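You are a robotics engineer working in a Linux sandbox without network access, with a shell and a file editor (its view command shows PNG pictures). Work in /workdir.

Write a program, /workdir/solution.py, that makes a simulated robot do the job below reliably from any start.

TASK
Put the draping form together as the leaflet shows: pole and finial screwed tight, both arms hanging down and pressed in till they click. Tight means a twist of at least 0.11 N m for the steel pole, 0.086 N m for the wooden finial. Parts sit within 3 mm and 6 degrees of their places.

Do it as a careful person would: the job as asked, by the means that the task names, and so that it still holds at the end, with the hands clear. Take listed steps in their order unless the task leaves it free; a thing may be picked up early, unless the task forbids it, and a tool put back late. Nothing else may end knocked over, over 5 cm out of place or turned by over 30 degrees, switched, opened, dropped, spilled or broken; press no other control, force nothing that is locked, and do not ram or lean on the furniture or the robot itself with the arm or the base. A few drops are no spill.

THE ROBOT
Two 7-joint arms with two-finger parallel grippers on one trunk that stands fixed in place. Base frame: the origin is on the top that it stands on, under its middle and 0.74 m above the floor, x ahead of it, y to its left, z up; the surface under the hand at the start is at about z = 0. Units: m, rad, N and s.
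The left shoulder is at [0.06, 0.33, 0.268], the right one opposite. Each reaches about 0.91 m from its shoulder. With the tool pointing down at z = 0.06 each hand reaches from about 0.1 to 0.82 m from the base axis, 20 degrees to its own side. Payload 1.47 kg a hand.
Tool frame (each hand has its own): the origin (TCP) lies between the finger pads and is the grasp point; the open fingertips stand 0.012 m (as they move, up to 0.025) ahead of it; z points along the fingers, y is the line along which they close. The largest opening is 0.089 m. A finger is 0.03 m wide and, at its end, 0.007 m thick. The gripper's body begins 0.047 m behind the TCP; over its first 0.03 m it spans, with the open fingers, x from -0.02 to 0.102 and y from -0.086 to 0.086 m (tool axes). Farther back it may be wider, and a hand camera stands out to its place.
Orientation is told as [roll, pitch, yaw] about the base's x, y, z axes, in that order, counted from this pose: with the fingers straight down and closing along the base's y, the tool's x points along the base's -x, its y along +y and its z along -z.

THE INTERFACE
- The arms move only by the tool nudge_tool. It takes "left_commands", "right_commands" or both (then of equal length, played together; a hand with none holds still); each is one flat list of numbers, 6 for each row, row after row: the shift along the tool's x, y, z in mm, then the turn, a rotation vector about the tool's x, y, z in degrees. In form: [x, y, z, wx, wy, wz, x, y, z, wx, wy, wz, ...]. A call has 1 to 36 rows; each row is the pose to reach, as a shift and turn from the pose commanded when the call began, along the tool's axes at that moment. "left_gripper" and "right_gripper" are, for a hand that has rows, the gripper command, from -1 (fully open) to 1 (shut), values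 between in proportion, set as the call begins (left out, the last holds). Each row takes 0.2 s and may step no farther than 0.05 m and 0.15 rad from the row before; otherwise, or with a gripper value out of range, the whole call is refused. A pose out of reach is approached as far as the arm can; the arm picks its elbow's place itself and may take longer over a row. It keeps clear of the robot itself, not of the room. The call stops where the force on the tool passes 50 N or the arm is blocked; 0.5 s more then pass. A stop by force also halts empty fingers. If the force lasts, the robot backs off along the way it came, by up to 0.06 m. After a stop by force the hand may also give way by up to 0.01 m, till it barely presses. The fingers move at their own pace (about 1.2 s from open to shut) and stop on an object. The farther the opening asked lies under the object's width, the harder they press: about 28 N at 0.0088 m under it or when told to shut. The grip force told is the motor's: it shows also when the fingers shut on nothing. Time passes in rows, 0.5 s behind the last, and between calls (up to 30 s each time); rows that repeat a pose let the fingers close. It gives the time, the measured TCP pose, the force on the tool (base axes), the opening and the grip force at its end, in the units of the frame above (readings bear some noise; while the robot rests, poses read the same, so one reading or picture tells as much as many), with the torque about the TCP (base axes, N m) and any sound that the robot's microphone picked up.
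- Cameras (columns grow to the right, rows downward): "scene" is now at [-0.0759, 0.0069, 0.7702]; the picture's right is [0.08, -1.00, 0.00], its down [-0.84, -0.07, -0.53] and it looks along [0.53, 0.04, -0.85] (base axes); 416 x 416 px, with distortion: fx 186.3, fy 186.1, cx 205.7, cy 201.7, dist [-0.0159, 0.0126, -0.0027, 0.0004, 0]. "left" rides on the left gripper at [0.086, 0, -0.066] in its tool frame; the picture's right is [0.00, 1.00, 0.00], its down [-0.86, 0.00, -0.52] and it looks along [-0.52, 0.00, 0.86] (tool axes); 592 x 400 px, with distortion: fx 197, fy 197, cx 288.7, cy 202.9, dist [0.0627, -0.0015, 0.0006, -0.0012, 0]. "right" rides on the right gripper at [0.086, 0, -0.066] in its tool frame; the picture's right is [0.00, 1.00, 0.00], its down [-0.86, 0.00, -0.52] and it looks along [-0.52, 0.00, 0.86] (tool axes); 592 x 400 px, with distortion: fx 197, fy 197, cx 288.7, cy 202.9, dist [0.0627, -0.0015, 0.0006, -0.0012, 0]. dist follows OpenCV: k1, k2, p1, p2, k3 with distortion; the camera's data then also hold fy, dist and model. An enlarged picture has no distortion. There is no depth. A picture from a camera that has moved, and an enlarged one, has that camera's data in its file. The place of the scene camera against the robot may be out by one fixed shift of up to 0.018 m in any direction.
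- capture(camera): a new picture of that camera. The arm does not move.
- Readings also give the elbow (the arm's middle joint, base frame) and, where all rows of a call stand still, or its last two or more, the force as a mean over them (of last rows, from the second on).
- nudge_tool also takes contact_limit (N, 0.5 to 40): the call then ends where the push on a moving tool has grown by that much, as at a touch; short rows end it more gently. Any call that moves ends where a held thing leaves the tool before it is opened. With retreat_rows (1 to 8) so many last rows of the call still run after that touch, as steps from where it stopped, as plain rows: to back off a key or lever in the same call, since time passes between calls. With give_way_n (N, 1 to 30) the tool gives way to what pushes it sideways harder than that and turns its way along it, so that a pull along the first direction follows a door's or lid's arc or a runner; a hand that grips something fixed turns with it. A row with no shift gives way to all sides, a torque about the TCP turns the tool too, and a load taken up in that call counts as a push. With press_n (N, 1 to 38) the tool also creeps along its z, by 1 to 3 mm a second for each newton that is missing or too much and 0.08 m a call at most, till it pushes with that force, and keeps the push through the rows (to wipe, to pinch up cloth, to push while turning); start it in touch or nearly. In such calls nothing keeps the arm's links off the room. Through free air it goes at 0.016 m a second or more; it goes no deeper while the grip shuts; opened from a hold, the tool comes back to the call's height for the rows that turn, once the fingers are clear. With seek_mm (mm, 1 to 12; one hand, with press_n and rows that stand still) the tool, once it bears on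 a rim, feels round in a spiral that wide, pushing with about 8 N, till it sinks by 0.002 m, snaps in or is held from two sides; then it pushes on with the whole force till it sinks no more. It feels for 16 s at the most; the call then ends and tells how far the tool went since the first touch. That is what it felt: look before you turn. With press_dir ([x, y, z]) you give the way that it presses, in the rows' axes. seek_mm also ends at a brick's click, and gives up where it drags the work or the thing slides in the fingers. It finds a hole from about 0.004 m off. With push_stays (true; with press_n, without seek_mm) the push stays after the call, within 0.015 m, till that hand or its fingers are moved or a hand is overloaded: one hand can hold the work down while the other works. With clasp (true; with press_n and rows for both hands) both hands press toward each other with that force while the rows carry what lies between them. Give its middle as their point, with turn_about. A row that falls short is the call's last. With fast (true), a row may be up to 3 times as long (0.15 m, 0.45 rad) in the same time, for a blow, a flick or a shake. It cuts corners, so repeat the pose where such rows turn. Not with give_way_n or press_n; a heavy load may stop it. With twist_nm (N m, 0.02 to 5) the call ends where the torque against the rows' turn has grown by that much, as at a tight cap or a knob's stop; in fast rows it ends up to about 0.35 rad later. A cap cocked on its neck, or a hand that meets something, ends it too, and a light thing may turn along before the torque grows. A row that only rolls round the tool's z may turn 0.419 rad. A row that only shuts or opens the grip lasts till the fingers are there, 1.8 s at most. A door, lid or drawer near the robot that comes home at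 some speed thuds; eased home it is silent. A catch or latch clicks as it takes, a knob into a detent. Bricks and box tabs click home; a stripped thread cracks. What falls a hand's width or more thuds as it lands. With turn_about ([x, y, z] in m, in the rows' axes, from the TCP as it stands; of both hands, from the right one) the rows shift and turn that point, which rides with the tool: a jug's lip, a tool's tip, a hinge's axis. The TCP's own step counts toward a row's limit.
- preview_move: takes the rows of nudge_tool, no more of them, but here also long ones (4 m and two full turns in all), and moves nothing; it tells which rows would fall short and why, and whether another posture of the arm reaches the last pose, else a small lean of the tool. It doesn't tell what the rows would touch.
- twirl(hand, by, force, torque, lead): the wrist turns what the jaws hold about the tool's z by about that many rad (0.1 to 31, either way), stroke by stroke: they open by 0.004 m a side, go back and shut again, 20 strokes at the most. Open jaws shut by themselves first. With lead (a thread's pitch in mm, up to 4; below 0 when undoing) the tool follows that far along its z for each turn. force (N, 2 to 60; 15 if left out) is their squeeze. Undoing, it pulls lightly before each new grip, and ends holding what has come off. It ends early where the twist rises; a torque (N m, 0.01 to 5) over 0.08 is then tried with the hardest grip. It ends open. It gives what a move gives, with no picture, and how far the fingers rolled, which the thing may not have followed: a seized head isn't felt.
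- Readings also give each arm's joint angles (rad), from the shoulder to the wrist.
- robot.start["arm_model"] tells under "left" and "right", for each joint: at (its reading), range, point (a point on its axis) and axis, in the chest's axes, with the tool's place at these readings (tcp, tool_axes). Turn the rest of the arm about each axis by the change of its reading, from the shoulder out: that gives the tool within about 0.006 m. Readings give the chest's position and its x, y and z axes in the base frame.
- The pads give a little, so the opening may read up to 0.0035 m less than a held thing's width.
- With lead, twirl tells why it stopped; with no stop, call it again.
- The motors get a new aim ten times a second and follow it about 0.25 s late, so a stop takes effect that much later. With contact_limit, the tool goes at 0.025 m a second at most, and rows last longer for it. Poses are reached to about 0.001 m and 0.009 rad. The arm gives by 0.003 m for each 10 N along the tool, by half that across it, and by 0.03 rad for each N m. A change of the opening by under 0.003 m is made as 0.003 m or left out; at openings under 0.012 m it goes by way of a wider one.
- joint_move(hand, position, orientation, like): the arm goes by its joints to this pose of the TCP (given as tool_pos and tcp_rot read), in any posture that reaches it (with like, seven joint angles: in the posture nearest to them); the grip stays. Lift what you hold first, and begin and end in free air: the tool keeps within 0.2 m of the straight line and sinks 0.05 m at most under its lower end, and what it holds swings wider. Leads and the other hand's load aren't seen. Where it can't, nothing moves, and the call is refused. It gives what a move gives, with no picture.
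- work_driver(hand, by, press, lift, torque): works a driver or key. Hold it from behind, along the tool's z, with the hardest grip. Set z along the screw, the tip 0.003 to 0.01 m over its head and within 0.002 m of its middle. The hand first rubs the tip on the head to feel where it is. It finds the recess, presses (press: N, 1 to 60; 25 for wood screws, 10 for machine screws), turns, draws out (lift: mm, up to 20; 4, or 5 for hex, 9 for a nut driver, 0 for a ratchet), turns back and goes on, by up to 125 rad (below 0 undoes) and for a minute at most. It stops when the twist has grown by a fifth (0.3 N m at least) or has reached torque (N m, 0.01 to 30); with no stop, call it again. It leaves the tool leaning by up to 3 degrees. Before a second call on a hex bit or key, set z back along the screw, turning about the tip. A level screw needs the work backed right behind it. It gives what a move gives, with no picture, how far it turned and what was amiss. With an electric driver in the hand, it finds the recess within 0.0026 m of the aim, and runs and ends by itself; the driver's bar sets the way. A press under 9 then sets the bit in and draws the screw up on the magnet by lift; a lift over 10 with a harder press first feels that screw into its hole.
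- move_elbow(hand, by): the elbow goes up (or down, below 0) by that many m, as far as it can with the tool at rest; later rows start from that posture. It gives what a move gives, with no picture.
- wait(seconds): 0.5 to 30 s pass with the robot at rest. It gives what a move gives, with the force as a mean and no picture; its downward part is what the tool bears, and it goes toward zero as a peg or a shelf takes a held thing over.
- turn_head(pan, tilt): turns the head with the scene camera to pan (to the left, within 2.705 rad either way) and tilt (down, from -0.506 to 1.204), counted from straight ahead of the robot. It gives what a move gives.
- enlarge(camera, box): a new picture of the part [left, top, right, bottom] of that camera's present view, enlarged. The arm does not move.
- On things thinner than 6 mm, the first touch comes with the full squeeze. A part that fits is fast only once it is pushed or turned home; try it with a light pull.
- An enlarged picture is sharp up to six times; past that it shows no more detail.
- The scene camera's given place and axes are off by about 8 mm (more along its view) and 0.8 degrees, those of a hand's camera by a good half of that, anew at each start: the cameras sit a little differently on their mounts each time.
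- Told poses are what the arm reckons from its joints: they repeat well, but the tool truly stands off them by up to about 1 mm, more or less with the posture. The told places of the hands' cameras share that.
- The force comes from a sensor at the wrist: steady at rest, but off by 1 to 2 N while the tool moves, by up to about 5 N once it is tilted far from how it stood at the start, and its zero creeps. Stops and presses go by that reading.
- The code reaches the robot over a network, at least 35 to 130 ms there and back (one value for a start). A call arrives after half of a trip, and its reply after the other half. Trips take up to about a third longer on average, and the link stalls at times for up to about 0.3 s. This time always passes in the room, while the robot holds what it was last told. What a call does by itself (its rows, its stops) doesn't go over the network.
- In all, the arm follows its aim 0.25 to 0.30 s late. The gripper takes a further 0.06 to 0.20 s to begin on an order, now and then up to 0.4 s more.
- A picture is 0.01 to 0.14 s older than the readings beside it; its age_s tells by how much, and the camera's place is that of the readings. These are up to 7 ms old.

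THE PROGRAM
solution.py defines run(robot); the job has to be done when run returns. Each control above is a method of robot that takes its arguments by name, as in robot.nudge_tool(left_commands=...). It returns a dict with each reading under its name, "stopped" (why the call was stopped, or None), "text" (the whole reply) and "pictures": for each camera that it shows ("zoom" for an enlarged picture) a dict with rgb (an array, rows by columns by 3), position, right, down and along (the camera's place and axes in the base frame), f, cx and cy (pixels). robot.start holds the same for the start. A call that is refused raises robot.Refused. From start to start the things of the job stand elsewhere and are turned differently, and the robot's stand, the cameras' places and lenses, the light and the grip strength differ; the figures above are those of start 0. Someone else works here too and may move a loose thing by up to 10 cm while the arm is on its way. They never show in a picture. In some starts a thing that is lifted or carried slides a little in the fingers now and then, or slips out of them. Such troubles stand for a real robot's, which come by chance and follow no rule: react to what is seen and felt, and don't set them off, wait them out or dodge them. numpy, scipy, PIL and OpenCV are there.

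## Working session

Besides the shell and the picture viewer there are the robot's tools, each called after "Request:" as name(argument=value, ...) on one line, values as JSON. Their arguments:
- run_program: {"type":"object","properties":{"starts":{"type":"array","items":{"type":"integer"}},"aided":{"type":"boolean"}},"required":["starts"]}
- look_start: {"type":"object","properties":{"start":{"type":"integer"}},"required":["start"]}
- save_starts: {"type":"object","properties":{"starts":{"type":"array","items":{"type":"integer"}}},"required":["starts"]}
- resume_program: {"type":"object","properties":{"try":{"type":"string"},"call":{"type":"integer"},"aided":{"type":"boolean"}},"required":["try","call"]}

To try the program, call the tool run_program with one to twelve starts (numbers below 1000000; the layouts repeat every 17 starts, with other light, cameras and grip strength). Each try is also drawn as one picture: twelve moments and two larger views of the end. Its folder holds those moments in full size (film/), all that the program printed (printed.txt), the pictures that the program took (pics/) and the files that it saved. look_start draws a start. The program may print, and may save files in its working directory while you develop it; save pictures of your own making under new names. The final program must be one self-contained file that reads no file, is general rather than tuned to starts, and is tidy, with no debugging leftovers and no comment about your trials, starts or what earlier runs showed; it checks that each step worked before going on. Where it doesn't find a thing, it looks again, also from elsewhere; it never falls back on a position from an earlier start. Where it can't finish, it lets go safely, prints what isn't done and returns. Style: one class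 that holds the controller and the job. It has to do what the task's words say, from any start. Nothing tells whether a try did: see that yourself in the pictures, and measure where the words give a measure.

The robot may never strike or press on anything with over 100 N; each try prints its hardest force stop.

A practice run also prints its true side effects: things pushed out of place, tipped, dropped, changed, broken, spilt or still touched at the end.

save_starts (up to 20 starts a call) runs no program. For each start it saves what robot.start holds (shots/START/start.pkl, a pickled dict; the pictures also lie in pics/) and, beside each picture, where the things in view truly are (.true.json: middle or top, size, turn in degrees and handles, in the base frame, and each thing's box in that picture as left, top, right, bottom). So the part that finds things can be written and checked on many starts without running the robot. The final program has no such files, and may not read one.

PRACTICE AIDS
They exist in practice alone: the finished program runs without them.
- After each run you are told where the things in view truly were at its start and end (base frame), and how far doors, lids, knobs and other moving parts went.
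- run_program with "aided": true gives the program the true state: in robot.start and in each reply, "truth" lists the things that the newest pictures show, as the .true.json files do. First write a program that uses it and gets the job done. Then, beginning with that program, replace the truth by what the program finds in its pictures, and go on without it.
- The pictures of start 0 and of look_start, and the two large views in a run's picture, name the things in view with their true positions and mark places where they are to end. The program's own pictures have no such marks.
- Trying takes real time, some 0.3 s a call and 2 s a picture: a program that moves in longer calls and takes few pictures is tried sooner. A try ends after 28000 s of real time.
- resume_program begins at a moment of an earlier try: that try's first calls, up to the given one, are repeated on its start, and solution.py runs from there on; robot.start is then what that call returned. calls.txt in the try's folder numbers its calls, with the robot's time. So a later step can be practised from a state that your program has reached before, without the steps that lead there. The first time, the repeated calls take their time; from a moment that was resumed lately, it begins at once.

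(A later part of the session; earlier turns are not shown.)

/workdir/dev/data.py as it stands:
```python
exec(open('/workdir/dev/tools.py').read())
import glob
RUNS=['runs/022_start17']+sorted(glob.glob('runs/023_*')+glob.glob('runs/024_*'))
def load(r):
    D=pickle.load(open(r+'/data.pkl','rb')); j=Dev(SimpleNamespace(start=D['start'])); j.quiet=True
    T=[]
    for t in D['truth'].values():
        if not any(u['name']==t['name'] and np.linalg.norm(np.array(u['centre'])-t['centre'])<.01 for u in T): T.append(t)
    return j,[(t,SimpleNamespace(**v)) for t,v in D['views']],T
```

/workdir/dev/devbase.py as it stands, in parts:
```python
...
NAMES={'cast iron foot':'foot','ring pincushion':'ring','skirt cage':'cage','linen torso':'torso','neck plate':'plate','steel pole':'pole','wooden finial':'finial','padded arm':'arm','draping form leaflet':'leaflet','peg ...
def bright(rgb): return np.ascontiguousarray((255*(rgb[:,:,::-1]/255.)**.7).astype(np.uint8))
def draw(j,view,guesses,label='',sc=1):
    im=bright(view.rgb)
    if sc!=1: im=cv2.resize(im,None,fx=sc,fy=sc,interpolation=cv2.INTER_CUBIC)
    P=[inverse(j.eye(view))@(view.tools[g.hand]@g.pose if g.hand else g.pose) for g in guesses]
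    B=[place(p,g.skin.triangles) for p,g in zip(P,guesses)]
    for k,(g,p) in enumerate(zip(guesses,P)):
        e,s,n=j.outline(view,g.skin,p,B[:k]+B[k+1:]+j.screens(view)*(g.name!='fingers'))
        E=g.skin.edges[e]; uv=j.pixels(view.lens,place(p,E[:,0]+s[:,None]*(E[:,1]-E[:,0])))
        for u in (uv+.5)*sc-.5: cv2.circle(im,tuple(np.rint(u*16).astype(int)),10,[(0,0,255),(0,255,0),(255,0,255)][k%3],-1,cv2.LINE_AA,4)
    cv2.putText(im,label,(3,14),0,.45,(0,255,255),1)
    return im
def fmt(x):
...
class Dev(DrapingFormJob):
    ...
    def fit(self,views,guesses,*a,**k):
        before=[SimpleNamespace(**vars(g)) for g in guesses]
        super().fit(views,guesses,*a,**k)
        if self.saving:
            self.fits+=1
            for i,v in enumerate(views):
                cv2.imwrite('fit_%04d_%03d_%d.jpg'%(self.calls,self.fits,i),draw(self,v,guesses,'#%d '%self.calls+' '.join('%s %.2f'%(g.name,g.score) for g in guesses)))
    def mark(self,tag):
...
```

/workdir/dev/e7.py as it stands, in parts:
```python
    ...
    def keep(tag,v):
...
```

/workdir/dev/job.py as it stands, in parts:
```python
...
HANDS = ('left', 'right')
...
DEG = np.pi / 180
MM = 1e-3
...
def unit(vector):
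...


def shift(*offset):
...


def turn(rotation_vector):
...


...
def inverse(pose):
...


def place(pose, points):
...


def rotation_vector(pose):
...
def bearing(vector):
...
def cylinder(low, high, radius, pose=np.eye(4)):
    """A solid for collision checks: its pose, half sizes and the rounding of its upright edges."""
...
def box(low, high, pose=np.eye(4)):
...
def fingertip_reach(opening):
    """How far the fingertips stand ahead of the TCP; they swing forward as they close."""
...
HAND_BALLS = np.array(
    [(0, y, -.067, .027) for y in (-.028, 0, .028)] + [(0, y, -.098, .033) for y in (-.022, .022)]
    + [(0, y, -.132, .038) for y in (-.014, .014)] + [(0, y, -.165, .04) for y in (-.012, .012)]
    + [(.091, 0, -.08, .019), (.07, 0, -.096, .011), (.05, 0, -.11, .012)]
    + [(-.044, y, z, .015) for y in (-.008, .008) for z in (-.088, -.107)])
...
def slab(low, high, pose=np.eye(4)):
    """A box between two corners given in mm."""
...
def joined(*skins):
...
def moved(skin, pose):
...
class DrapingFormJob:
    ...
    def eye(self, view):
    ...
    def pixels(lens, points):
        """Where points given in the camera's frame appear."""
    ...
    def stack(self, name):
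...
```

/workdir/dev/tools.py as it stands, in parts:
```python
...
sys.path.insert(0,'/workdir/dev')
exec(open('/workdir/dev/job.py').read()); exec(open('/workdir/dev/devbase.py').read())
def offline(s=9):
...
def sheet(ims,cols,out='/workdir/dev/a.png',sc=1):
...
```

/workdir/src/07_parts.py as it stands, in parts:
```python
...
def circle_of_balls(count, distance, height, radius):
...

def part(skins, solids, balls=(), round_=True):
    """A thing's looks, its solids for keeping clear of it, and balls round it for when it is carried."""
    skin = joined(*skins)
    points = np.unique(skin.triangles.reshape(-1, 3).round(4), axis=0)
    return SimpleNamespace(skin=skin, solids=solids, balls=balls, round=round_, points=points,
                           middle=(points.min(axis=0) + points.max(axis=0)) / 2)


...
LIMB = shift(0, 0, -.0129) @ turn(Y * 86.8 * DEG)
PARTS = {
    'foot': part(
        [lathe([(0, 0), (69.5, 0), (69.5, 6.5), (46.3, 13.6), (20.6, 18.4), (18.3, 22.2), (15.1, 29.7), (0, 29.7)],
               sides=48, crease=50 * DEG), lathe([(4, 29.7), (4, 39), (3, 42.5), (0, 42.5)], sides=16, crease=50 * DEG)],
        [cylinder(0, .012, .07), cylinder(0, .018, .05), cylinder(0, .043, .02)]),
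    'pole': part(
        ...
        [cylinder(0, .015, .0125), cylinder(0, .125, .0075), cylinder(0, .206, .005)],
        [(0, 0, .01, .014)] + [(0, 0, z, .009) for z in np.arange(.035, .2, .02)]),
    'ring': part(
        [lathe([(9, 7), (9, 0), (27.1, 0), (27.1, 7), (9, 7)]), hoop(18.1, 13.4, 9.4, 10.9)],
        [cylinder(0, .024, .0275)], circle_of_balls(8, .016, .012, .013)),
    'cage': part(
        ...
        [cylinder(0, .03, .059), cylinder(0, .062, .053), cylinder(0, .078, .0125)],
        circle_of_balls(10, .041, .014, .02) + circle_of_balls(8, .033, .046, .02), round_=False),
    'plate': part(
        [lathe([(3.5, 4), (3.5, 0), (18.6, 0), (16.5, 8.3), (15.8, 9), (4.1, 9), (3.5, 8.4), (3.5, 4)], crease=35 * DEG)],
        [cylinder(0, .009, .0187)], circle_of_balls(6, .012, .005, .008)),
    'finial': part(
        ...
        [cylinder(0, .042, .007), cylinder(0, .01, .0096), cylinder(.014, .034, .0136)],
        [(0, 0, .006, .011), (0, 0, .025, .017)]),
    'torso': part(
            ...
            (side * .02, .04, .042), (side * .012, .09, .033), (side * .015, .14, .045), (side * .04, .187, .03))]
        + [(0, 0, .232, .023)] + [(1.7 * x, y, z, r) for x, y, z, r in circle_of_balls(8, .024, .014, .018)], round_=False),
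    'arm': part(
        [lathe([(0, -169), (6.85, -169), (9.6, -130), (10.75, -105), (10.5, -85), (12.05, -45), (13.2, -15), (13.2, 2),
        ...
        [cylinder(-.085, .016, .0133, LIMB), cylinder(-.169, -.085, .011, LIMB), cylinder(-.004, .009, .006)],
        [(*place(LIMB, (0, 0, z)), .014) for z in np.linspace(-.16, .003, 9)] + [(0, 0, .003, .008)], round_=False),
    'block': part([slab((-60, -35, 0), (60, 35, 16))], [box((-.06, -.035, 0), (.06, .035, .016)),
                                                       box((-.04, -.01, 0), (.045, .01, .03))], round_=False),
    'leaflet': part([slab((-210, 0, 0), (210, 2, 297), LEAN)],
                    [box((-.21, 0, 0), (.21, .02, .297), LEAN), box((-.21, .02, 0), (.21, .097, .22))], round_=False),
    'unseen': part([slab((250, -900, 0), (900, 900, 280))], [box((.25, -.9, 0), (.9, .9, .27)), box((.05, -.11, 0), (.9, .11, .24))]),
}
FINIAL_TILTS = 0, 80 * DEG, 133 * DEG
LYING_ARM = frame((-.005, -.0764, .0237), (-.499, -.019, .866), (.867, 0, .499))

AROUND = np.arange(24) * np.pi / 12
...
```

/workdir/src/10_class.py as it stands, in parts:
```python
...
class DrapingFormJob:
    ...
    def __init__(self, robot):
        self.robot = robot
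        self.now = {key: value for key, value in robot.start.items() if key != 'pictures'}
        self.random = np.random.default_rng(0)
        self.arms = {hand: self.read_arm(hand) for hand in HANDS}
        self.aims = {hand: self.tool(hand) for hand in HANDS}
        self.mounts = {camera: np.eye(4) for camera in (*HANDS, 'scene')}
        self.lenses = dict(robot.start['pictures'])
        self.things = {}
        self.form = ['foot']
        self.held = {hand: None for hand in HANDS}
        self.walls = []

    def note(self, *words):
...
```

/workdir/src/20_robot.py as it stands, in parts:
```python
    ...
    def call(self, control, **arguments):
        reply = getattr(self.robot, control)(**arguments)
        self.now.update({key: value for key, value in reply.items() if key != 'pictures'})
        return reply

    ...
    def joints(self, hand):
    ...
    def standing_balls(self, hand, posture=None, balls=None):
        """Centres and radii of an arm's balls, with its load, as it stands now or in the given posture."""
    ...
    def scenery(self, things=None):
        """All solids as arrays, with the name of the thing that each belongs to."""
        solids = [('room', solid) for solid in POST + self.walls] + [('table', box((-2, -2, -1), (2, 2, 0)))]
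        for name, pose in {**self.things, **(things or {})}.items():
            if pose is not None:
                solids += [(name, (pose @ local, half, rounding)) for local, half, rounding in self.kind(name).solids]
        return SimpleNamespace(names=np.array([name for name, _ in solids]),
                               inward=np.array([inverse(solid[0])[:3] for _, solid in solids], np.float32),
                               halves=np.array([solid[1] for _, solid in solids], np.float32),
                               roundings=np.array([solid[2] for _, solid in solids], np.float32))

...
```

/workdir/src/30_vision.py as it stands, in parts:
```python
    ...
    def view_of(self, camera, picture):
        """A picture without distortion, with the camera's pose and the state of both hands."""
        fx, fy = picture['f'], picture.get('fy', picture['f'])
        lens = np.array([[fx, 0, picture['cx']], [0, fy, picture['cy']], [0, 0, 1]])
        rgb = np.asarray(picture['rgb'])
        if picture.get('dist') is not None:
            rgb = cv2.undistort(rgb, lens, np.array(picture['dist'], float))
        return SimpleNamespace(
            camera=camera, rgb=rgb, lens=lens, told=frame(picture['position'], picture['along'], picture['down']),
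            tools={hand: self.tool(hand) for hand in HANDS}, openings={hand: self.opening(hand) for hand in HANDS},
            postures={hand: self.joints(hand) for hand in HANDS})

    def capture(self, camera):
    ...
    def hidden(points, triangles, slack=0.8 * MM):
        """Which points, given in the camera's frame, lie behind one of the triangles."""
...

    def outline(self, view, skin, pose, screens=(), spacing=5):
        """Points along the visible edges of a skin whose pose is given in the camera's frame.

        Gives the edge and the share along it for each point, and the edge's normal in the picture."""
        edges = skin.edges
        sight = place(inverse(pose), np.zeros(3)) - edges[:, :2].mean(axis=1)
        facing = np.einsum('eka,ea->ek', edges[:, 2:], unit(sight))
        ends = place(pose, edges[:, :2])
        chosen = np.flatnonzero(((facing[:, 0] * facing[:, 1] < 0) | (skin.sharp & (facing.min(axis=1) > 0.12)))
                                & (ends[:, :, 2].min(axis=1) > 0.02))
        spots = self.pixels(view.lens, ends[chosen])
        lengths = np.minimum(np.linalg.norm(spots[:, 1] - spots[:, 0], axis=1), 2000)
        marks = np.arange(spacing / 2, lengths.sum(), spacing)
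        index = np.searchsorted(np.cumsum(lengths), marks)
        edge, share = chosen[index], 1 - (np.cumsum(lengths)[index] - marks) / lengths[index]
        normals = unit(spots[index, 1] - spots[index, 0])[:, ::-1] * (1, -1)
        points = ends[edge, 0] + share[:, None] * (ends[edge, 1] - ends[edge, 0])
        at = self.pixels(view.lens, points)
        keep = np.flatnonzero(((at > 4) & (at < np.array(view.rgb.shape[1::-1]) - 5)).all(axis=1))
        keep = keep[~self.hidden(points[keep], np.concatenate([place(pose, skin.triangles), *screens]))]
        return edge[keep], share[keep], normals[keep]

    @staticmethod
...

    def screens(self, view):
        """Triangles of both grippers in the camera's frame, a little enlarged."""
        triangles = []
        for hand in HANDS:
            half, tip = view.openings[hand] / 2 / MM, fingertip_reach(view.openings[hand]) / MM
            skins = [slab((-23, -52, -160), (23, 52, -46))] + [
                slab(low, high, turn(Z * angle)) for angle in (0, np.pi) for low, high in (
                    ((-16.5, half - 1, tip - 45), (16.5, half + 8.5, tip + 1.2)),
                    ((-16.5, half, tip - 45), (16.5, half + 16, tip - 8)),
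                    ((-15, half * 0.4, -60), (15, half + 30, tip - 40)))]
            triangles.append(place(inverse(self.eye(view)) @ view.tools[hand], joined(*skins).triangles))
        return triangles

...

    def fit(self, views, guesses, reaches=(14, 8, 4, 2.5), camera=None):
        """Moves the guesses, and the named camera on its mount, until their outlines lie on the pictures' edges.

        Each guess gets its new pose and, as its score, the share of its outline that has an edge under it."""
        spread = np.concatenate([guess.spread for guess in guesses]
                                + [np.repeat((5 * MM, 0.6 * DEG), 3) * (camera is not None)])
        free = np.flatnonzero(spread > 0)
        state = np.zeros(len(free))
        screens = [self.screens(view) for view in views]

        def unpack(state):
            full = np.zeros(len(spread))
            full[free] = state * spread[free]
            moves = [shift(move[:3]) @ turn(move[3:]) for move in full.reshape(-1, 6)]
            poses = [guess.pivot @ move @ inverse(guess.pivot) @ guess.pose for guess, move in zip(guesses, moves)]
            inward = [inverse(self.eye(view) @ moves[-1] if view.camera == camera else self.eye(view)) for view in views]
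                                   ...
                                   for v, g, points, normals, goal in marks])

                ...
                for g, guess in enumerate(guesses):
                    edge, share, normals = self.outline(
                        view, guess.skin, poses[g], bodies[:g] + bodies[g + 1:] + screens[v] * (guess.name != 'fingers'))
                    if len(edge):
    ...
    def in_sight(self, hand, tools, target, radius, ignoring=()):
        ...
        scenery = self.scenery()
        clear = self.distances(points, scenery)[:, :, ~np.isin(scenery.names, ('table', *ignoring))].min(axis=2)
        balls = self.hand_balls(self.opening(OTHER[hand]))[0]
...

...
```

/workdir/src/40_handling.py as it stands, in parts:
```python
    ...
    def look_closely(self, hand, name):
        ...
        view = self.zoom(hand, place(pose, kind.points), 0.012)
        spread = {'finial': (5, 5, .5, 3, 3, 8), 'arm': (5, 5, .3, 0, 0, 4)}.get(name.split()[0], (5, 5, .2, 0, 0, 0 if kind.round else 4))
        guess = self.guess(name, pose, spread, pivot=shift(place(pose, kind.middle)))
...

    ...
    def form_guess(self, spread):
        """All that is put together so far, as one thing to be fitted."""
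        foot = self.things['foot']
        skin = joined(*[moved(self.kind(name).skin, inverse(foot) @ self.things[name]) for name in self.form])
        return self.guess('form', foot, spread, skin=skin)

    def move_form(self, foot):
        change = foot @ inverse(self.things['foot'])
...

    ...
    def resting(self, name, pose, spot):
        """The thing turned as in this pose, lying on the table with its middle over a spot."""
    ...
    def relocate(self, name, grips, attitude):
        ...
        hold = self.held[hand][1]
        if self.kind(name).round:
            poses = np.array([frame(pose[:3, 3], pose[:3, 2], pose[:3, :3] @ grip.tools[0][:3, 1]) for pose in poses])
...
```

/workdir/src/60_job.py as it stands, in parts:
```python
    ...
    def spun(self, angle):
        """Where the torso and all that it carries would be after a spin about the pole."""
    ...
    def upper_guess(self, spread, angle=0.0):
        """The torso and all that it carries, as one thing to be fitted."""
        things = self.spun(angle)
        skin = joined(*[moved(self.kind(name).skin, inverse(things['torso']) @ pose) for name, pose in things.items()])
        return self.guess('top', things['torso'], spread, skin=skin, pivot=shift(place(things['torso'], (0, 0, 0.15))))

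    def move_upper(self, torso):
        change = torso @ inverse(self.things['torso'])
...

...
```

View /workdir/dev/a.png

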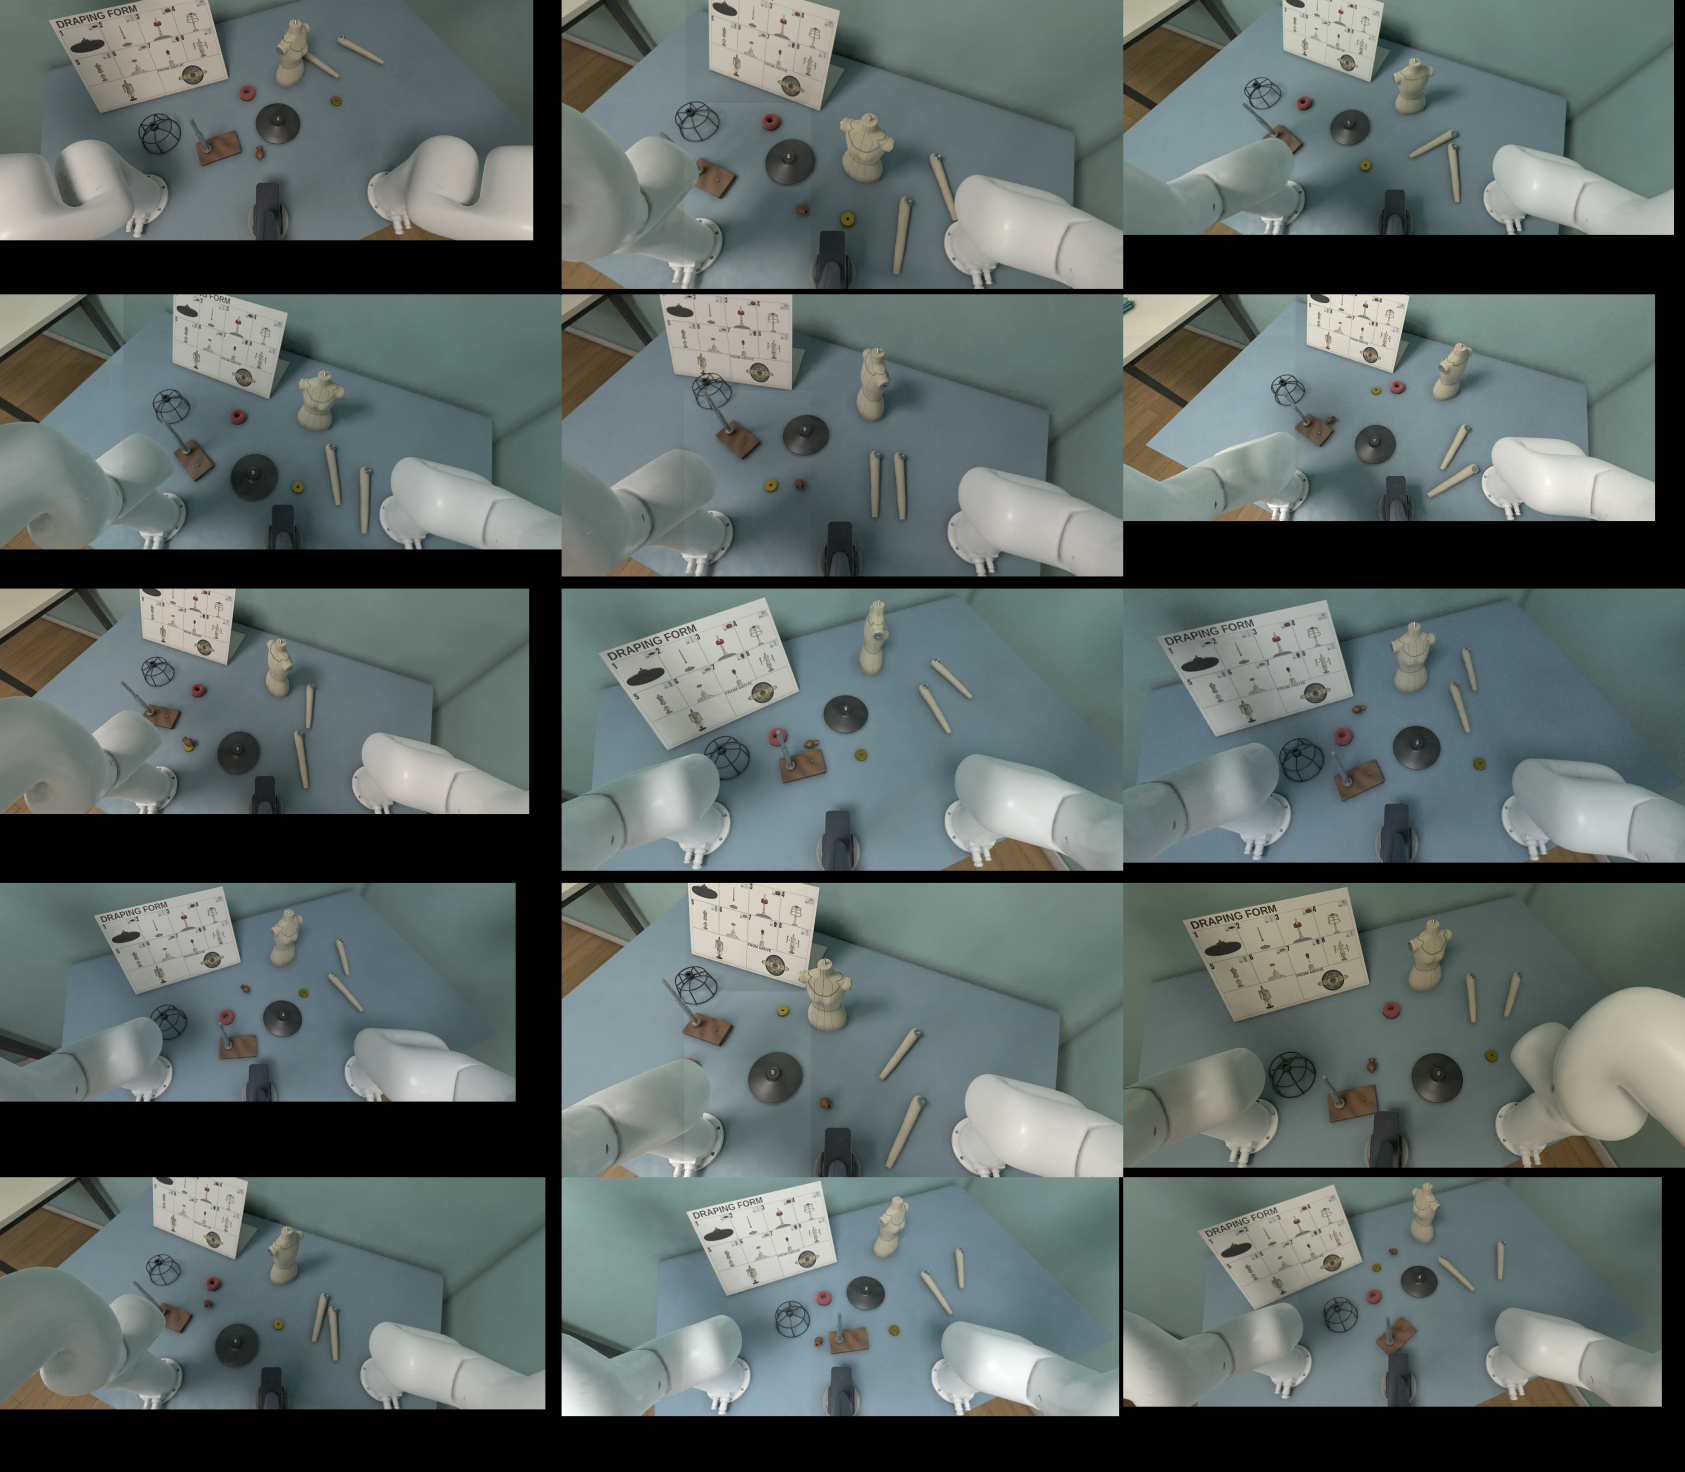

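```bash
cd /workdir; cat > dev/t10.py <<'EOF'
exec(open('/workdir/dev/data.py').read())
ims=[]
for r in RUNS:
    j,V,T=load(r); v=V[0][1]
    L=[t for t in T if 'leaflet' in t['name']][0]; P=shift(*L['centre'][:2],0)@turn(Z*L['yaw']*DEG)
    xs=np.arange(-.6,1.4,.004); ys=np.arange(.3,-.9,-.004); G=np.stack([*np.meshgrid(xs,ys),np.zeros((len(ys),len(xs)))],-1)
    uv=j.pixels(v.lens,place(inverse(j.eye(v))@P,G)).astype('f'); im=cv2.remap(bright(v.rgb),uv[...,0],uv[...,1],cv2.INTER_LINEAR)
    for x in (-.4,-.2,0,.8,1,1.2): cv2.line(im,(int((x+.6)/.004),0),(int((x+.6)/.004),300),(0,255,255),1)
    for y in (.1,.2,-.7): cv2.line(im,(0,int((.3-y)/.004)),(500,int((.3-y)/.004)),(0,255,255),1)
    cv2.putText(im,r[-7:],(5,15),0,.5,(0,0,255)); ims.append(im)
sheet(ims[:12],3)
EOF
python3 dev/t10.py; cat > dev/t11.py <<'EOF'
exec(open('/workdir/dev/data.py').read())
import collections
S=collections.defaultdict(list)
def feat(rgb):
    l=np.log(cv2.GaussianBlur(rgb.astype('f'),(0,0),1)+4); return np.stack([l[...,0]-l[...,1],l[...,2]-l[...,1],l[...,1]],-1)
for r in RUNS:
    j,V,T=load(r)
    for tag,v in V[1:]:
        F=feat(v.rgb); blue=(F[...,1]-F[...,0])>np.percentile(F[...,1]-F[...,0],70); ref=np.median(F[blue],0)
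        S['ref '+v.camera].append(ref[None])
        if tag in('sweep','scene'): continue
        t=min([t for t in T if NAMES[t['name']]==tag],key=lambda t:np.linalg.norm(j.pixels(v.lens,place(inverse(j.eye(v)),t['centre']))-(296,200)))
        c=np.array(t['centre']); rad={'ring':.02,'plate':.012,'finial':.005,'foot':.05,'torso':.025,'arm':.004,'leaflet':.1,'pole':.002,'cage':.008}[tag]
        if tag=='cage': c[2]=.072
        A=np.c_[np.cos(AROUND),np.sin(AROUND),0*AROUND]*rad
        if tag=='pole': A=np.outer(np.linspace(-.07,.08,24),Z)
        if tag=='leaflet': A=place(turn(Z*t['yaw']*DEG)@turn(X*63*DEG),A)
        uv=j.pixels(v.lens,place(inverse(j.eye(v)),c+A)).astype('f')
        S[tag].append(cv2.remap(F,uv[None,:,0],uv[None,:,1],cv2.INTER_LINEAR)[0]-ref)
        if tag in('foot','pole','cage'): S['table'].append((F-ref)[::40,::40].reshape(-1,3))
for k,v in S.items():
    v=np.concatenate(v); print('%-12s'%k,*[fmt(np.percentile(v[:,i],[3,20,50,80,97]).round(2)) for i in range(3)])
EOF
python3 dev/t11.py
```

```text
ref scene    [-0.27 -0.25 -0.21 -0.2 -0.18] [-0.02 0.03 0.05 0.08 0.11] [4.23 4.31 4.37 4.54 4.67]
ref left     [-0.29 -0.23 -0.21 -0.17 -0.14] [-0 0.02 0.05 0.08 0.11] [4.10 4.32 4.50 4.67 4.80]
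ref right    [-0.3 -0.26 -0.24 -0.18 -0.16] [-0.01 0.01 0.07 0.08 0.14] [4.06 4.23 4.39 4.53 4.69]
arm          [-0.09 0.2 0.26 0.28 0.31] [-0.3 -0.29 -0.28 -0.25 -0.03] [-1.01 0.00 0.30 0.41 0.55]
plate        [0.01 0.35 0.44 0.48 0.53] [-1.38 -1.30 -1.21 -1.01 -0.01] [-0.82 -0.31 -0.14 0.13 0.74]
torso        [0.03 0.13 0.27 0.29 0.31] [-0.31 -0.29 -0.28 -0.25 -0.21] [-0.32 -0 0.29 0.42 0.55]
foot         [0.03 0.1 0.15 0.2 0.24] [-0.14 -0.12 -0.1 -0.09 -0] [-1.21 -1.08 -0.83 -0.43 0.02]
table        [-0.03 0 0.03 0.08 0.33] [-0.15 -0.04 -0 0 0.02] [-1.14 -0.26 0.04 0.23 0.58]
finial       [0.36 0.45 0.51 0.55 0.59] [-0.53 -0.48 -0.41 -0.3 -0.21] [-1.28 -0.94 -0.64 -0.43 -0.03]
ring         [0.43 0.96 1.08 1.14 1.17] [-0.05 -0.02 -0 0.02 0.04] [-1.37 -0.98 -0.89 -0.75 -0.29]
pole         [-0 0.02 0.06 0.14 0.29] [-0.14 -0.06 -0.02 -0 0.02] [-0.62 -0.46 -0.34 -0.06 0.3]
cage         [-0.03 0.03 0.12 0.19 0.24] [-0.12 -0.1 -0.07 -0.01 0.02] [-1.97 -1.06 -0.71 -0.08 0.18]
leaflet      [0.16 0.2 0.21 0.22 0.24] [-0.17 -0.15 -0.14 -0.14 -0.1] [-0.07 0.22 0.34 0.52 0.66]
```

View /workdir/dev/a.png

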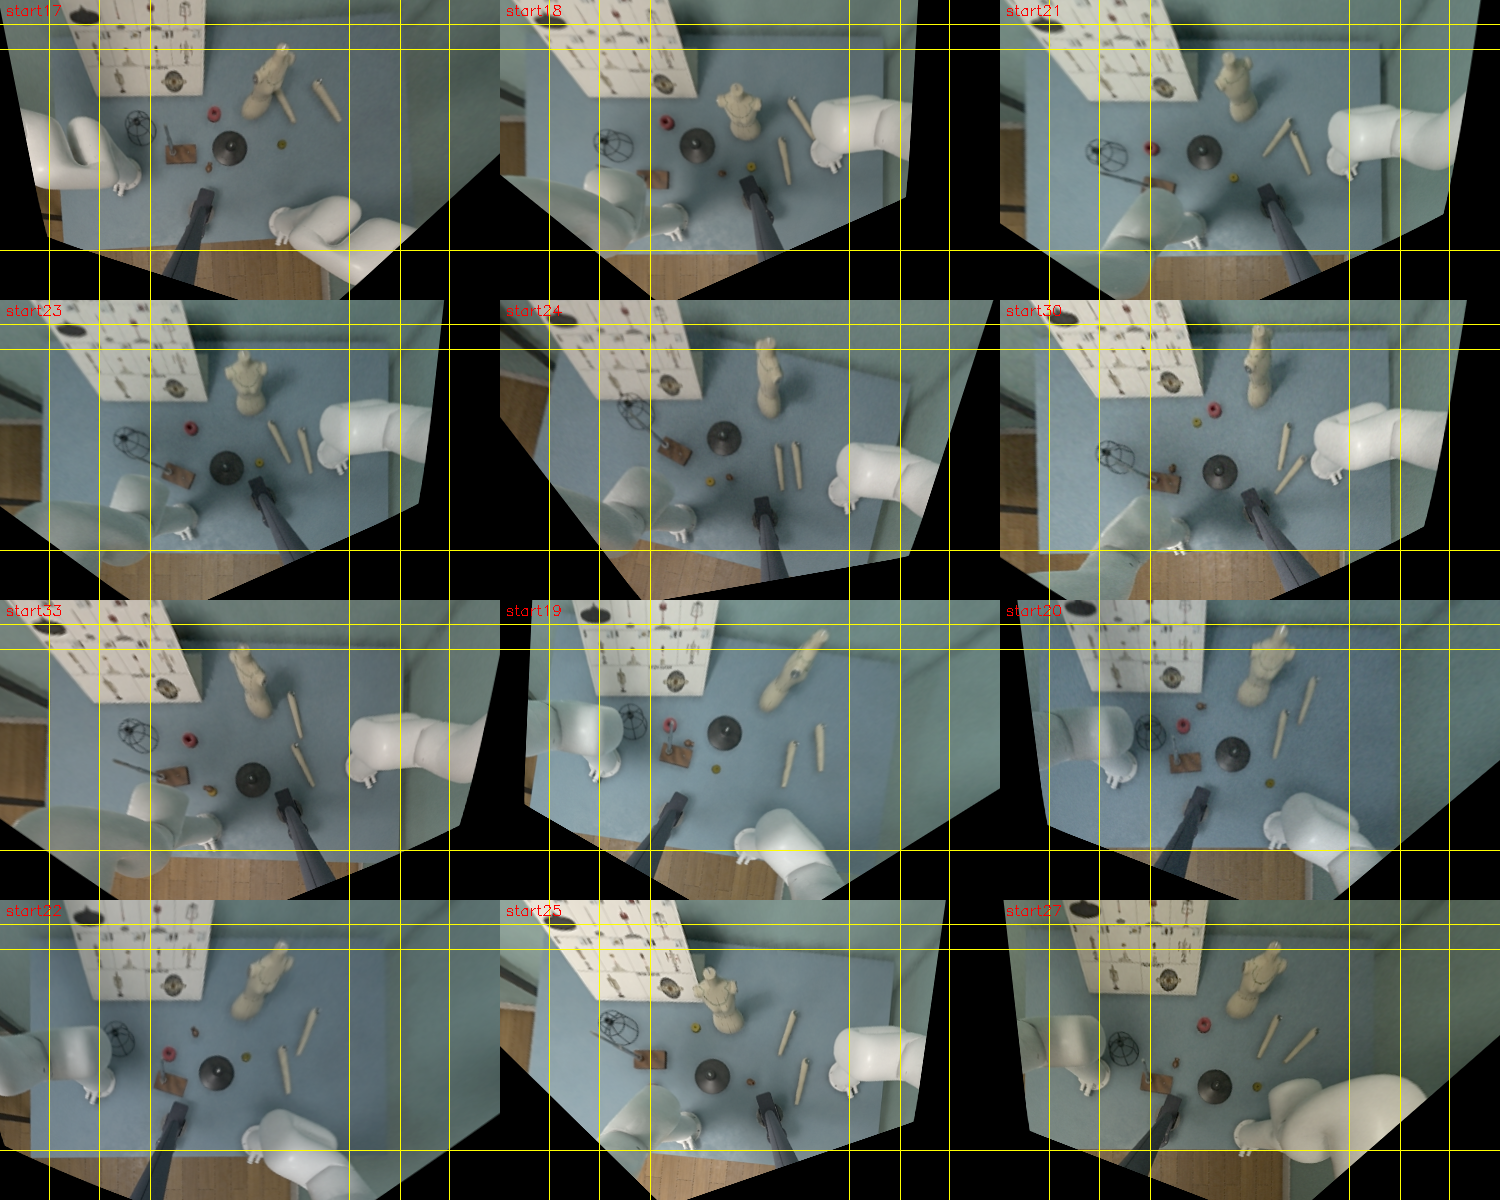

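```bash
cd /workdir; python3 - <<'EOF'
p='src/07_parts.py'; s=open(p).read()
a=s.index("def part("); b=s.index("LEAN =")
s=s[:a]+'''def part(skins, solids, balls=(), colour='steel', grain=3, rests=(np.eye(4),), period=360):
    """A thing: its looks, its solids for keeping clear of it, and balls round it for when it is carried.

    The grain is how finely it is searched for, in mm. It can come to rest in the attitudes of rests, and
    upright it looks the same again after a turn by the period, in degrees."""
    skin = joined(*skins)
    points = np.unique(skin.triangles.reshape(-1, 3).round(4), axis=0)
    first, second, third = skin.triangles.transpose(1, 0, 2)
    areas = np.linalg.norm(np.cross(second - first, third - first), axis=1)
    random = np.random.default_rng(0)
    chosen = skin.triangles[random.choice(len(areas), 48, p=areas / areas.sum())]
    middle = (points.min(axis=0) + points.max(axis=0)) / 2
    return SimpleNamespace(
        skin=skin, solids=solids, balls=balls, colour=colour, grain=grain * MM, rests=rests, period=period * DEG,
        points=points, middle=middle, radius=np.linalg.norm(points - middle, axis=1).max(),
        samples=np.einsum('nk,nka->na', random.dirichlet((1, 1, 1), 48), chosen))


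def tipped(*angles):
    return [turn(Y * angle * DEG) for angle in angles]


# Colours as the logarithms of red over green, blue over green and green, less those of the table; and their spreads.
COLOURS = {
    'table': ((0, 0, -.1), (.09, .055, .7)), 'linen': ((.26, -.28, .2), (.09, .06, .45)),
    'paper': ((.21, -.14, .35), (.07, .05, .35)), 'wood': ((.52, -.42, -.55), (.13, .16, .55)),
    'brass': ((.44, -1.15, -.1), (.16, .35, .8)), 'velvet': ((1.05, 0, -.85), (.3, .15, .6)),
    'iron': ((.15, -.1, -1), (.09, .07, .5)), 'steel': ((.1, -.05, -.2), (.15, .1, .7))}

TABLE_SIZE = np.array([1.4, 0.85])
'''+s[b:]
s=s.replace("cylinder(0, .018, .05), cylinder(0, .043, .02)]),","cylinder(0, .018, .05), cylinder(0, .043, .02)], colour='iron', grain=5, period=0),")
s=s.replace("for z in np.arange(.035, .2, .02)]),","for z in np.arange(.035, .2, .02)], rests=tipped(0, 92.3), period=0),")
s=s.replace("circle_of_balls(8, .016, .012, .013)),","circle_of_balls(8, .016, .012, .013), 'velvet', rests=tipped(0, 180), period=0),")
s=s.replace("circle_of_balls(8, .033, .046, .02), round_=False),","circle_of_balls(8, .033, .046, .02), 'iron', period=60),")
s=s.replace("circle_of_balls(6, .012, .005, .008)),","circle_of_balls(6, .012, .005, .008), 'brass', 2, tipped(0, 180), 0),")
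s=s.replace("[(0, 0, .006, .011), (0, 0, .025, .017)]),","[(0, 0, .006, .011), (0, 0, .025, .017)], 'wood', 2, tipped(0, 80, 133), 0),")
s=s.replace("circle_of_balls(8, .024, .014, .018)], round_=False),","circle_of_balls(8, .024, .014, .018)],\n        'linen', 6),")
s=s.replace("+ [(0, 0, .003, .008)], round_=False),","+ [(0, 0, .003, .008)], 'linen', 5,\n        [turn(X * roll * DEG) @ turn(Y * 2.4 * DEG) @ inverse(LIMB @ turn(Y * 90 * DEG)) @ np.eye(4) for roll in (0,)]),")
s=s.replace("(.045, .01, .03))], round_=False),","(.045, .01, .03))], colour='wood', grain=4, period=180),")
s=s.replace("(.21, .097, .22))], round_=False),","(.21, .097, .22))],\n                    colour='paper', grain=14),")
a=s.index("    'unseen': part("); b=s.index("}\nFINIAL_TILTS")
s=s[:a]+s[b:]
s=s.replace("[turn(X * roll * DEG) @ turn(Y * 2.4 * DEG) @ inverse(LIMB @ turn(Y * 90 * DEG)) @ np.eye(4) for roll in (0,)]","[turn(Y * -2.1 * DEG) @ turn(X * roll * DEG) @ turn(Y * 3.2 * DEG) for roll in (-30, 30)]")
open(p,'w').write(s)
p='src/40_handling.py'; s=open(p).read()
s=s.replace("0 if kind.round else 4","4 * (kind.period > 0)").replace("if self.kind(name).round:","if not self.kind(name).period:")
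open(p,'w').write(s)
p='src/10_class.py'; s=open(p).read()
s=s.replace("        self.walls = []\n","        self.table = np.eye(4)\n        self.walls = []\n        self.lost = set()\n        self.overviews = {}\n")
open(p,'w').write(s)
p='src/20_robot.py'; s=open(p).read()
s=s.replace("""        for name, pose in {**self.things""","""        if self.lost:
            height = max(self.kind(name).points[:, 2].max() for name in self.lost) + 0.016
            solids += [('unseen', box((.25, -.9, 0), (.9, .9, height))), ('unseen', box((.05, -.11, 0), (.9, .11, height)))]
        for name, pose in {**self.things""")
open(p,'w').write(s)
p='src/30_vision.py'; s=open(p).read()
s=s.replace("""        keep = keep[~self.hidden(points[keep], np.concatenate([place(pose, skin.triangles), *screens]))]
""","""        keep = keep[~self.hidden(points[keep], np.concatenate([place(pose, skin.triangles), *screens]))
                    & ~self.behind_robot(view, points[keep])]
""")
s=s.replace('''    def outline(self''','''    def behind_robot(self, view, points):
        """Which points, given in the camera's frame, lie behind the robot's arms."""
        centres = place(inverse(self.eye(view)), view.balls[0])
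        ranges = np.linalg.norm(points, axis=1, keepdims=True)
        along = (points / ranges) @ centres.T
        return (((centres ** 2).sum(axis=1) - along ** 2 < view.balls[1] ** 2) & (along > 0) & (along < ranges)).any(axis=1)

    def outline(self''')
s=s.replace("""            postures={hand: self.joints(hand) for hand in HANDS})
""","""            balls=self.robot_balls(camera))

    def robot_balls(self, camera):
        \"\"\"Centres and radii of the balls round as much of the robot as can block this camera's view.\"\"\"
        balls = [self.standing_balls(hand, balls=HAND_BALLS[:0 if hand == camera else None]) for hand in HANDS]
        balls.append((np.array([(0, 0, .04), (.03, 0, .09), (-.01, 0, .14)]), np.array([.058, .045, .04])))
        return [np.concatenate(field) for field in zip(*balls)]
""")
a=s.index("    def screens("); b=s.index("    def fit(")
s=s[:a]+'''    def screens(self, view, without=()):
        """Triangles, in the camera's frame, of both grippers and of all known things but those named."""
        inward = inverse(self.eye(view))
        triangles = [place(inward @ pose, self.kind(name).skin.triangles)
                     for name, pose in self.things.items() if pose is not None and name not in without]
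        for hand in HANDS:
            half, tip = view.openings[hand] / 2 / MM, fingertip_reach(view.openings[hand]) / MM
            skins = [slab((-23, -52, -160), (23, 52, -46))] + [
                slab(low, high, turn(Z * angle)) for angle in (0, np.pi) for low, high in (
                    ((-16.5, half - 1, tip - 45), (16.5, half + 8.5, tip + 1.2)),
                    ((-16.5, half, tip - 45), (16.5, half + 16, tip - 8)),
                    ((-15, half * 0.4, -60), (15, half + 30, tip - 40)))]
            triangles.append(place(inward @ view.tools[hand], joined(*skins).triangles))
        return triangles

    def guess(self, name, pose, spread, hand=None, pivot=None):
        """A thing to be fitted. Its pose is in the base frame, or in the tool frame of the hand that holds it.

        The spread tells how far it may be off: along the pivot's axes in mm, and about them in degrees."""
        kind = self.kind(name)
        return SimpleNamespace(names=[name], skin=kind.skin, pose=pose, hand=hand, score=0.0, count=0,
                               spread=np.array(spread) * np.repeat((MM, DEG), 3),
                               pivot=shift(place(pose, kind.middle)) if pivot is None else pivot)

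    def joint_guess(self, things, spread):
        """Several things, given with their poses, to be fitted as one; the guess has the pose of the first."""
        name, pose = next(iter(things.items()))
        guess = self.guess(name, pose, spread)
        guess.names = list(things)
        guess.skin = joined(*[moved(self.kind(name).skin, inverse(pose) @ things[name]) for name in things])
        return guess

'''+s[b:]
s=s.replace("screens = [self.screens(view) for view in views]","screens = [self.screens(view, [name for guess in guesses for name in guess.names]) for view in views]")
s=s.replace("""self.outline(
                        view, guess.skin, poses[g], bodies[:g] + bodies[g + 1:] + screens[v] * (guess.name != 'fingers'))""","""self.outline(view, guess.skin, poses[g], bodies[:g] + bodies[g + 1:] + screens[v])""")
s=s.replace("('table', *ignoring)","('table', 'unseen', *ignoring)")
open(p,'w').write(s)
p='src/40_handling.py'; s=open(p).read()
a=s.index("        foot = self.things['foot']\n        skin = joined"); b=s.index("    def move_form")
s=s[:a]+"        return self.joint_guess({name: self.things[name] for name in self.form}, spread)\n\n"+s[b:]
open(p,'w').write(s)
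p='src/60_job.py'; s=open(p).read()
a=s.index("        things = self.spun(angle)\n"); b=s.index("    def move_upper")
s=s[:a]+"        return self.joint_guess(self.spun(angle), spread)\n\n"+s[b:]
open(p,'w').write(s)
p='dev/devbase.py'; s=open(p).read()
s=s.replace("j.screens(view)*(g.name!='fingers')","j.screens(view,[n for q in guesses for n in q.names])").replace("(g.name,g.score)","(g.names[0],g.score)")
open(p,'w').write(s)
open('src/35_finding.py','w').write('''
    # ---- Finding things ----

    @staticmethod
    def likeness(view, colour):
        """How near each pixel comes to a colour, from 0 to 1. The bluest part of the picture is taken for the table."""
        if not hasattr(view, 'tints'):
            red, green, blue = np.log(cv2.GaussianBlur(view.rgb.astype(np.float32), (0, 0), 0.8) + 4).transpose(2, 0, 1)
            tints = np.dstack([red - green, blue - green, green])
            view.tints = tints - np.median(tints[blue - red >= np.percentile(blue - red, 75)], axis=0)
        middle, spread = np.array(COLOURS[colour], np.float32)
        return np.exp(-0.5 * (((view.tints - middle) / spread) ** 2).sum(axis=2))

    def sample(self, view, image, points, outside=0.0):
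        """The values of an image of this view where these points of the room appear."""
        spots = self.pixels(view.lens, place(inverse(self.eye(view)), points)).clip(-9, 9999)
        return ndimage.map_coordinates(image, np.moveaxis(spots, -1, 0)[::-1], order=0, cval=outside)

    def covered(self, view, names=()):
        """The part of a picture that the robot or one of the named things takes up."""
        mask, inward = np.zeros(view.rgb.shape[:2], np.uint8), inverse(self.eye(view))
        ball = unit(np.random.default_rng(0).normal(size=(150, 3)))
        clouds = [centre + radius * ball for centre, radius in zip(*view.balls)]
        for cloud in clouds + [place(self.things[name], self.kind(name).points) for name in names]:
            cloud = place(inward, cloud)
            if cloud[:, 2].min() > 0.02:
                cv2.fillConvexPoly(mask, cv2.convexHull(self.pixels(view.lens, cloud).astype(np.int32)), 1)
        return mask > 0

    def find_table(self, view):
        """Finds the table's top. The room's walls run along its far edge and its right one."""
        votes = np.where(self.covered(view), 0, self.likeness(view, 'table') - 0.4).astype(np.float32)
        steps = np.arange(-1.3, 1.3, 0.01)
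        grid = np.dstack([*np.meshgrid(steps, steps), np.zeros((len(steps),) * 2)])
        best = -np.inf
        for angle in np.arange(-140, -39, 1.5) * DEG:
            sums = cv2.boxFilter(self.sample(view, votes, place(turn(Z * angle), grid)), -1,
                                 tuple(np.rint(TABLE_SIZE / 0.01).astype(int).tolist()), borderType=cv2.BORDER_CONSTANT)
            if sums.max() > best:
                best, self.table = sums.max(), turn(Z * angle) @ shift(grid.reshape(-1, 3)[sums.argmax()])
        right, far = TABLE_SIZE / 2
        self.walls = [box((-2, far, 0), (2, 2, 2), self.table), box((right + 0.05, -2, 0), (2, 2, 2), self.table)]

    def on_table(self, spots, margin=0.0):
        return (np.abs(place(inverse(self.table), spots)[..., :2]) < TABLE_SIZE / 2 - margin).all(axis=-1)

    def attitudes(self, name):
        """All the ways in which a thing can rest on the table with its middle over the origin."""
        kind, poses = self.kind(name), []
        for rest in kind.rests:
            span = kind.period if abs(rest[2, 2]) > 0.999 else 2 * np.pi
            reach = np.linalg.norm(place(rest, kind.points - kind.middle)[:, :2], axis=1).max()
            count = int(span * reach / (2.5 * kind.grain)) + 1
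            poses += [self.resting(name, turn(Z * span * index / count) @ rest, np.zeros(3)) for index in range(count)]
        return poses

    def colour_map(self, view, name):
        """Where a picture has the colour of a thing, with what is known to be something else left undecided."""
        colour = self.kind(name).colour
        alike = [other for other, pose in self.things.items() if pose is not None and other != name
                 and self.kind(other).colour in (colour, 'paper') and other != 'cage']
        return np.where(self.covered(view, alike), 0.2, self.likeness(view, colour)).astype(np.float32)

    def search(self, view, name, middle=(0.3, 0, 0), reach=0.75, count=4):
        """Guesses at where a thing lies within reach of a point of the table, the best first."""
        kind, inward = self.kind(name), inverse(self.eye(view))
        steps = np.arange(-reach, reach, kind.grain)
        grid = np.stack([*np.meshgrid(steps + middle[0], steps + middle[1], [0])], -1).reshape(-1, 3)
        grid = grid[self.on_table(grid)]
        blur = float(np.clip(np.rint(0.6 * kind.grain * view.lens[0, 0] / np.linalg.norm(place(inward, middle))), 1, 12))
        colours = self.colour_map(view, name)
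        soft = cv2.GaussianBlur(colours, (0, 0), blur / 2)
        grid = grid[self.sample(view, cv2.blur(colours, (int(6 * blur),) * 2), grid[:, None] + kind.middle[2] * Z * 0 + place(
            self.attitudes(name)[0], kind.samples[:6])).max(axis=1) > 0] if 0 else grid
        found = []
        for attitude in self.attitudes(name):
            spots = grid
            for number, least in ((3, 0.12), (12, 0.22), (48, 0.27)):
                shade = self.sample(view, soft, spots[:, None] + place(attitude, kind.samples[:number]), 0.2).mean(axis=1)
                spots, shade = spots[shade > least], shade[shade > least]
            cells = np.floor(spots[:, :2] / 0.15).astype(int) @ (1, 100)
            for cell in np.unique(cells):
                near = np.flatnonzero(cells == cell)
                near = near[np.argsort(-shade[near])[:300]]
                edge, share, normals = self.outline(view, kind.skin, inward @ shift(spots[near[0]]) @ attitude, spacing=3 * blur)
                if len(edge) > 8:
                    ends = place(attitude, kind.skin.edges[edge, :2])
                    points = ends[:, 0] + share[:, None] * (ends[:, 1] - ends[:, 0])
                    contrast = self.contrast(view, self.pixels(view.lens, place(inward, points[:, None] + spots[near])), normals, blur)
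                    merit = shade[near] * np.minimum(contrast / 0.4, 1).mean(axis=0)
                    found.append((merit.max(), shift(spots[near[merit.argmax()]]) @ attitude))
        guesses = []
        for _, pose in sorted(found, key=lambda item: -item[0]):
            centre = place(pose, kind.middle)
            rivals = [guess for guess in guesses if np.linalg.norm(guess.pivot[:3, 3] - centre) < 0.6 * kind.radius]
            if len(guesses) < 3 * count and len(rivals) < count and all(
                    np.linalg.norm(rotation_vector(inverse(rival.pose) @ pose)) > 0.5 for rival in rivals):
                guesses.append(self.loose_guess(name, pose))
        for guess in guesses:
            self.fit([view], [guess], [max(step * blur, 2.5) for step in (4, 2.5, 1.5, 0.8, 0)])
            guess.shade = self.sample(view, colours, place(guess.pose, kind.samples), 0.2).mean()
        return sorted(guesses, key=lambda guess: -guess.score * np.sqrt(guess.shade))

    def loose_guess(self, name, pose):
        """A guess for a thing that rests on the table."""
        kind = self.kind(name)
        if name.startswith('arm'):
            return self.guess(name, pose, (5, 5, .3, 12, 0, 4), pivot=shift(place(pose @ LIMB, (0, 0, -.075))) @ turn(Z * bearing((pose @ LIMB)[:3, 2])))
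        upright = abs(pose[2, 2]) > 0.99
        return self.guess(name, pose, (kind.grain / MM * 2,) * 2 + ((.3, 0, 0, 5 * (kind.period > 0)) if upright else (.5, 3, 3, 8)))
''')
EOF
python3 dev/build.py dev/devbase.py
cat >> dev/data.py <<'EOF'
_load=load
def load(r):
    j,V,T=_load(r)
    for t,v in V:
        for h in HANDS: j.now[h+'_joint angles']=v.postures[h]
        v.balls=j.robot_balls(v.camera)
    return j,V,T
EOF
cat > dev/t10.py <<'EOF'
exec(open('/workdir/dev/data.py').read())
print(LYING_ARM@LIMB, *[r@LIMB for r in PARTS['arm'].rests],sep='\n')
ims=[]
for r in RUNS:
    j,V,T=load(r); j.now.update(j.robot.start); v=j.view_of('scene',j.robot.start['pictures']['scene']); t0=time.time()
    j.find_table(v); im=bright(v.rgb)
    uv=j.pixels(v.lens,place(inverse(j.eye(v))@j.table,np.concatenate([np.linspace(a,b,40) for a,b in zip([(-.7,-.425,0),(.7,-.425,0),(.7,.425,0),(-.7,.425,0)],[(.7,-.425,0),(.7,.425,0),(-.7,.425,0),(-.7,-.425,0)])])))
    for u in uv: cv2.circle(im,tuple(np.clip(u,-999,999).astype(int).tolist()),1,(0,0,255),-1)
    im[j.covered(v)]//=2
    cv2.putText(im,r[-7:]+' %.1f'%(time.time()-t0),(5,15),0,.5,(0,0,255)); ims.append(im)
sheet(ims,5,sc=.8)
EOF
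python3 dev/t10.py
```

```text
[[ 0.4989  0.8665 -0.0184  0.0014]
 [-0.0368 -0.     -0.9993 -0.0762]
 [-0.8659  0.4993  0.0319  0.0125]
 [ 0.      0.      0.      1.    ]]
[[ 0.0317  0.0183  0.9993 -0.0003]
 [-0.5     0.866   0.     -0.0064]
 [-0.8654 -0.4997  0.0366 -0.0112]
 [ 0.      0.      0.      1.    ]]
[[ 0.0317 -0.0183  0.9993 -0.0003]
 [ 0.5     0.866  -0.      0.0064]
 [-0.8654  0.4997  0.0366 -0.0112]
 [ 0.      0.      0.      1.    ]]
```

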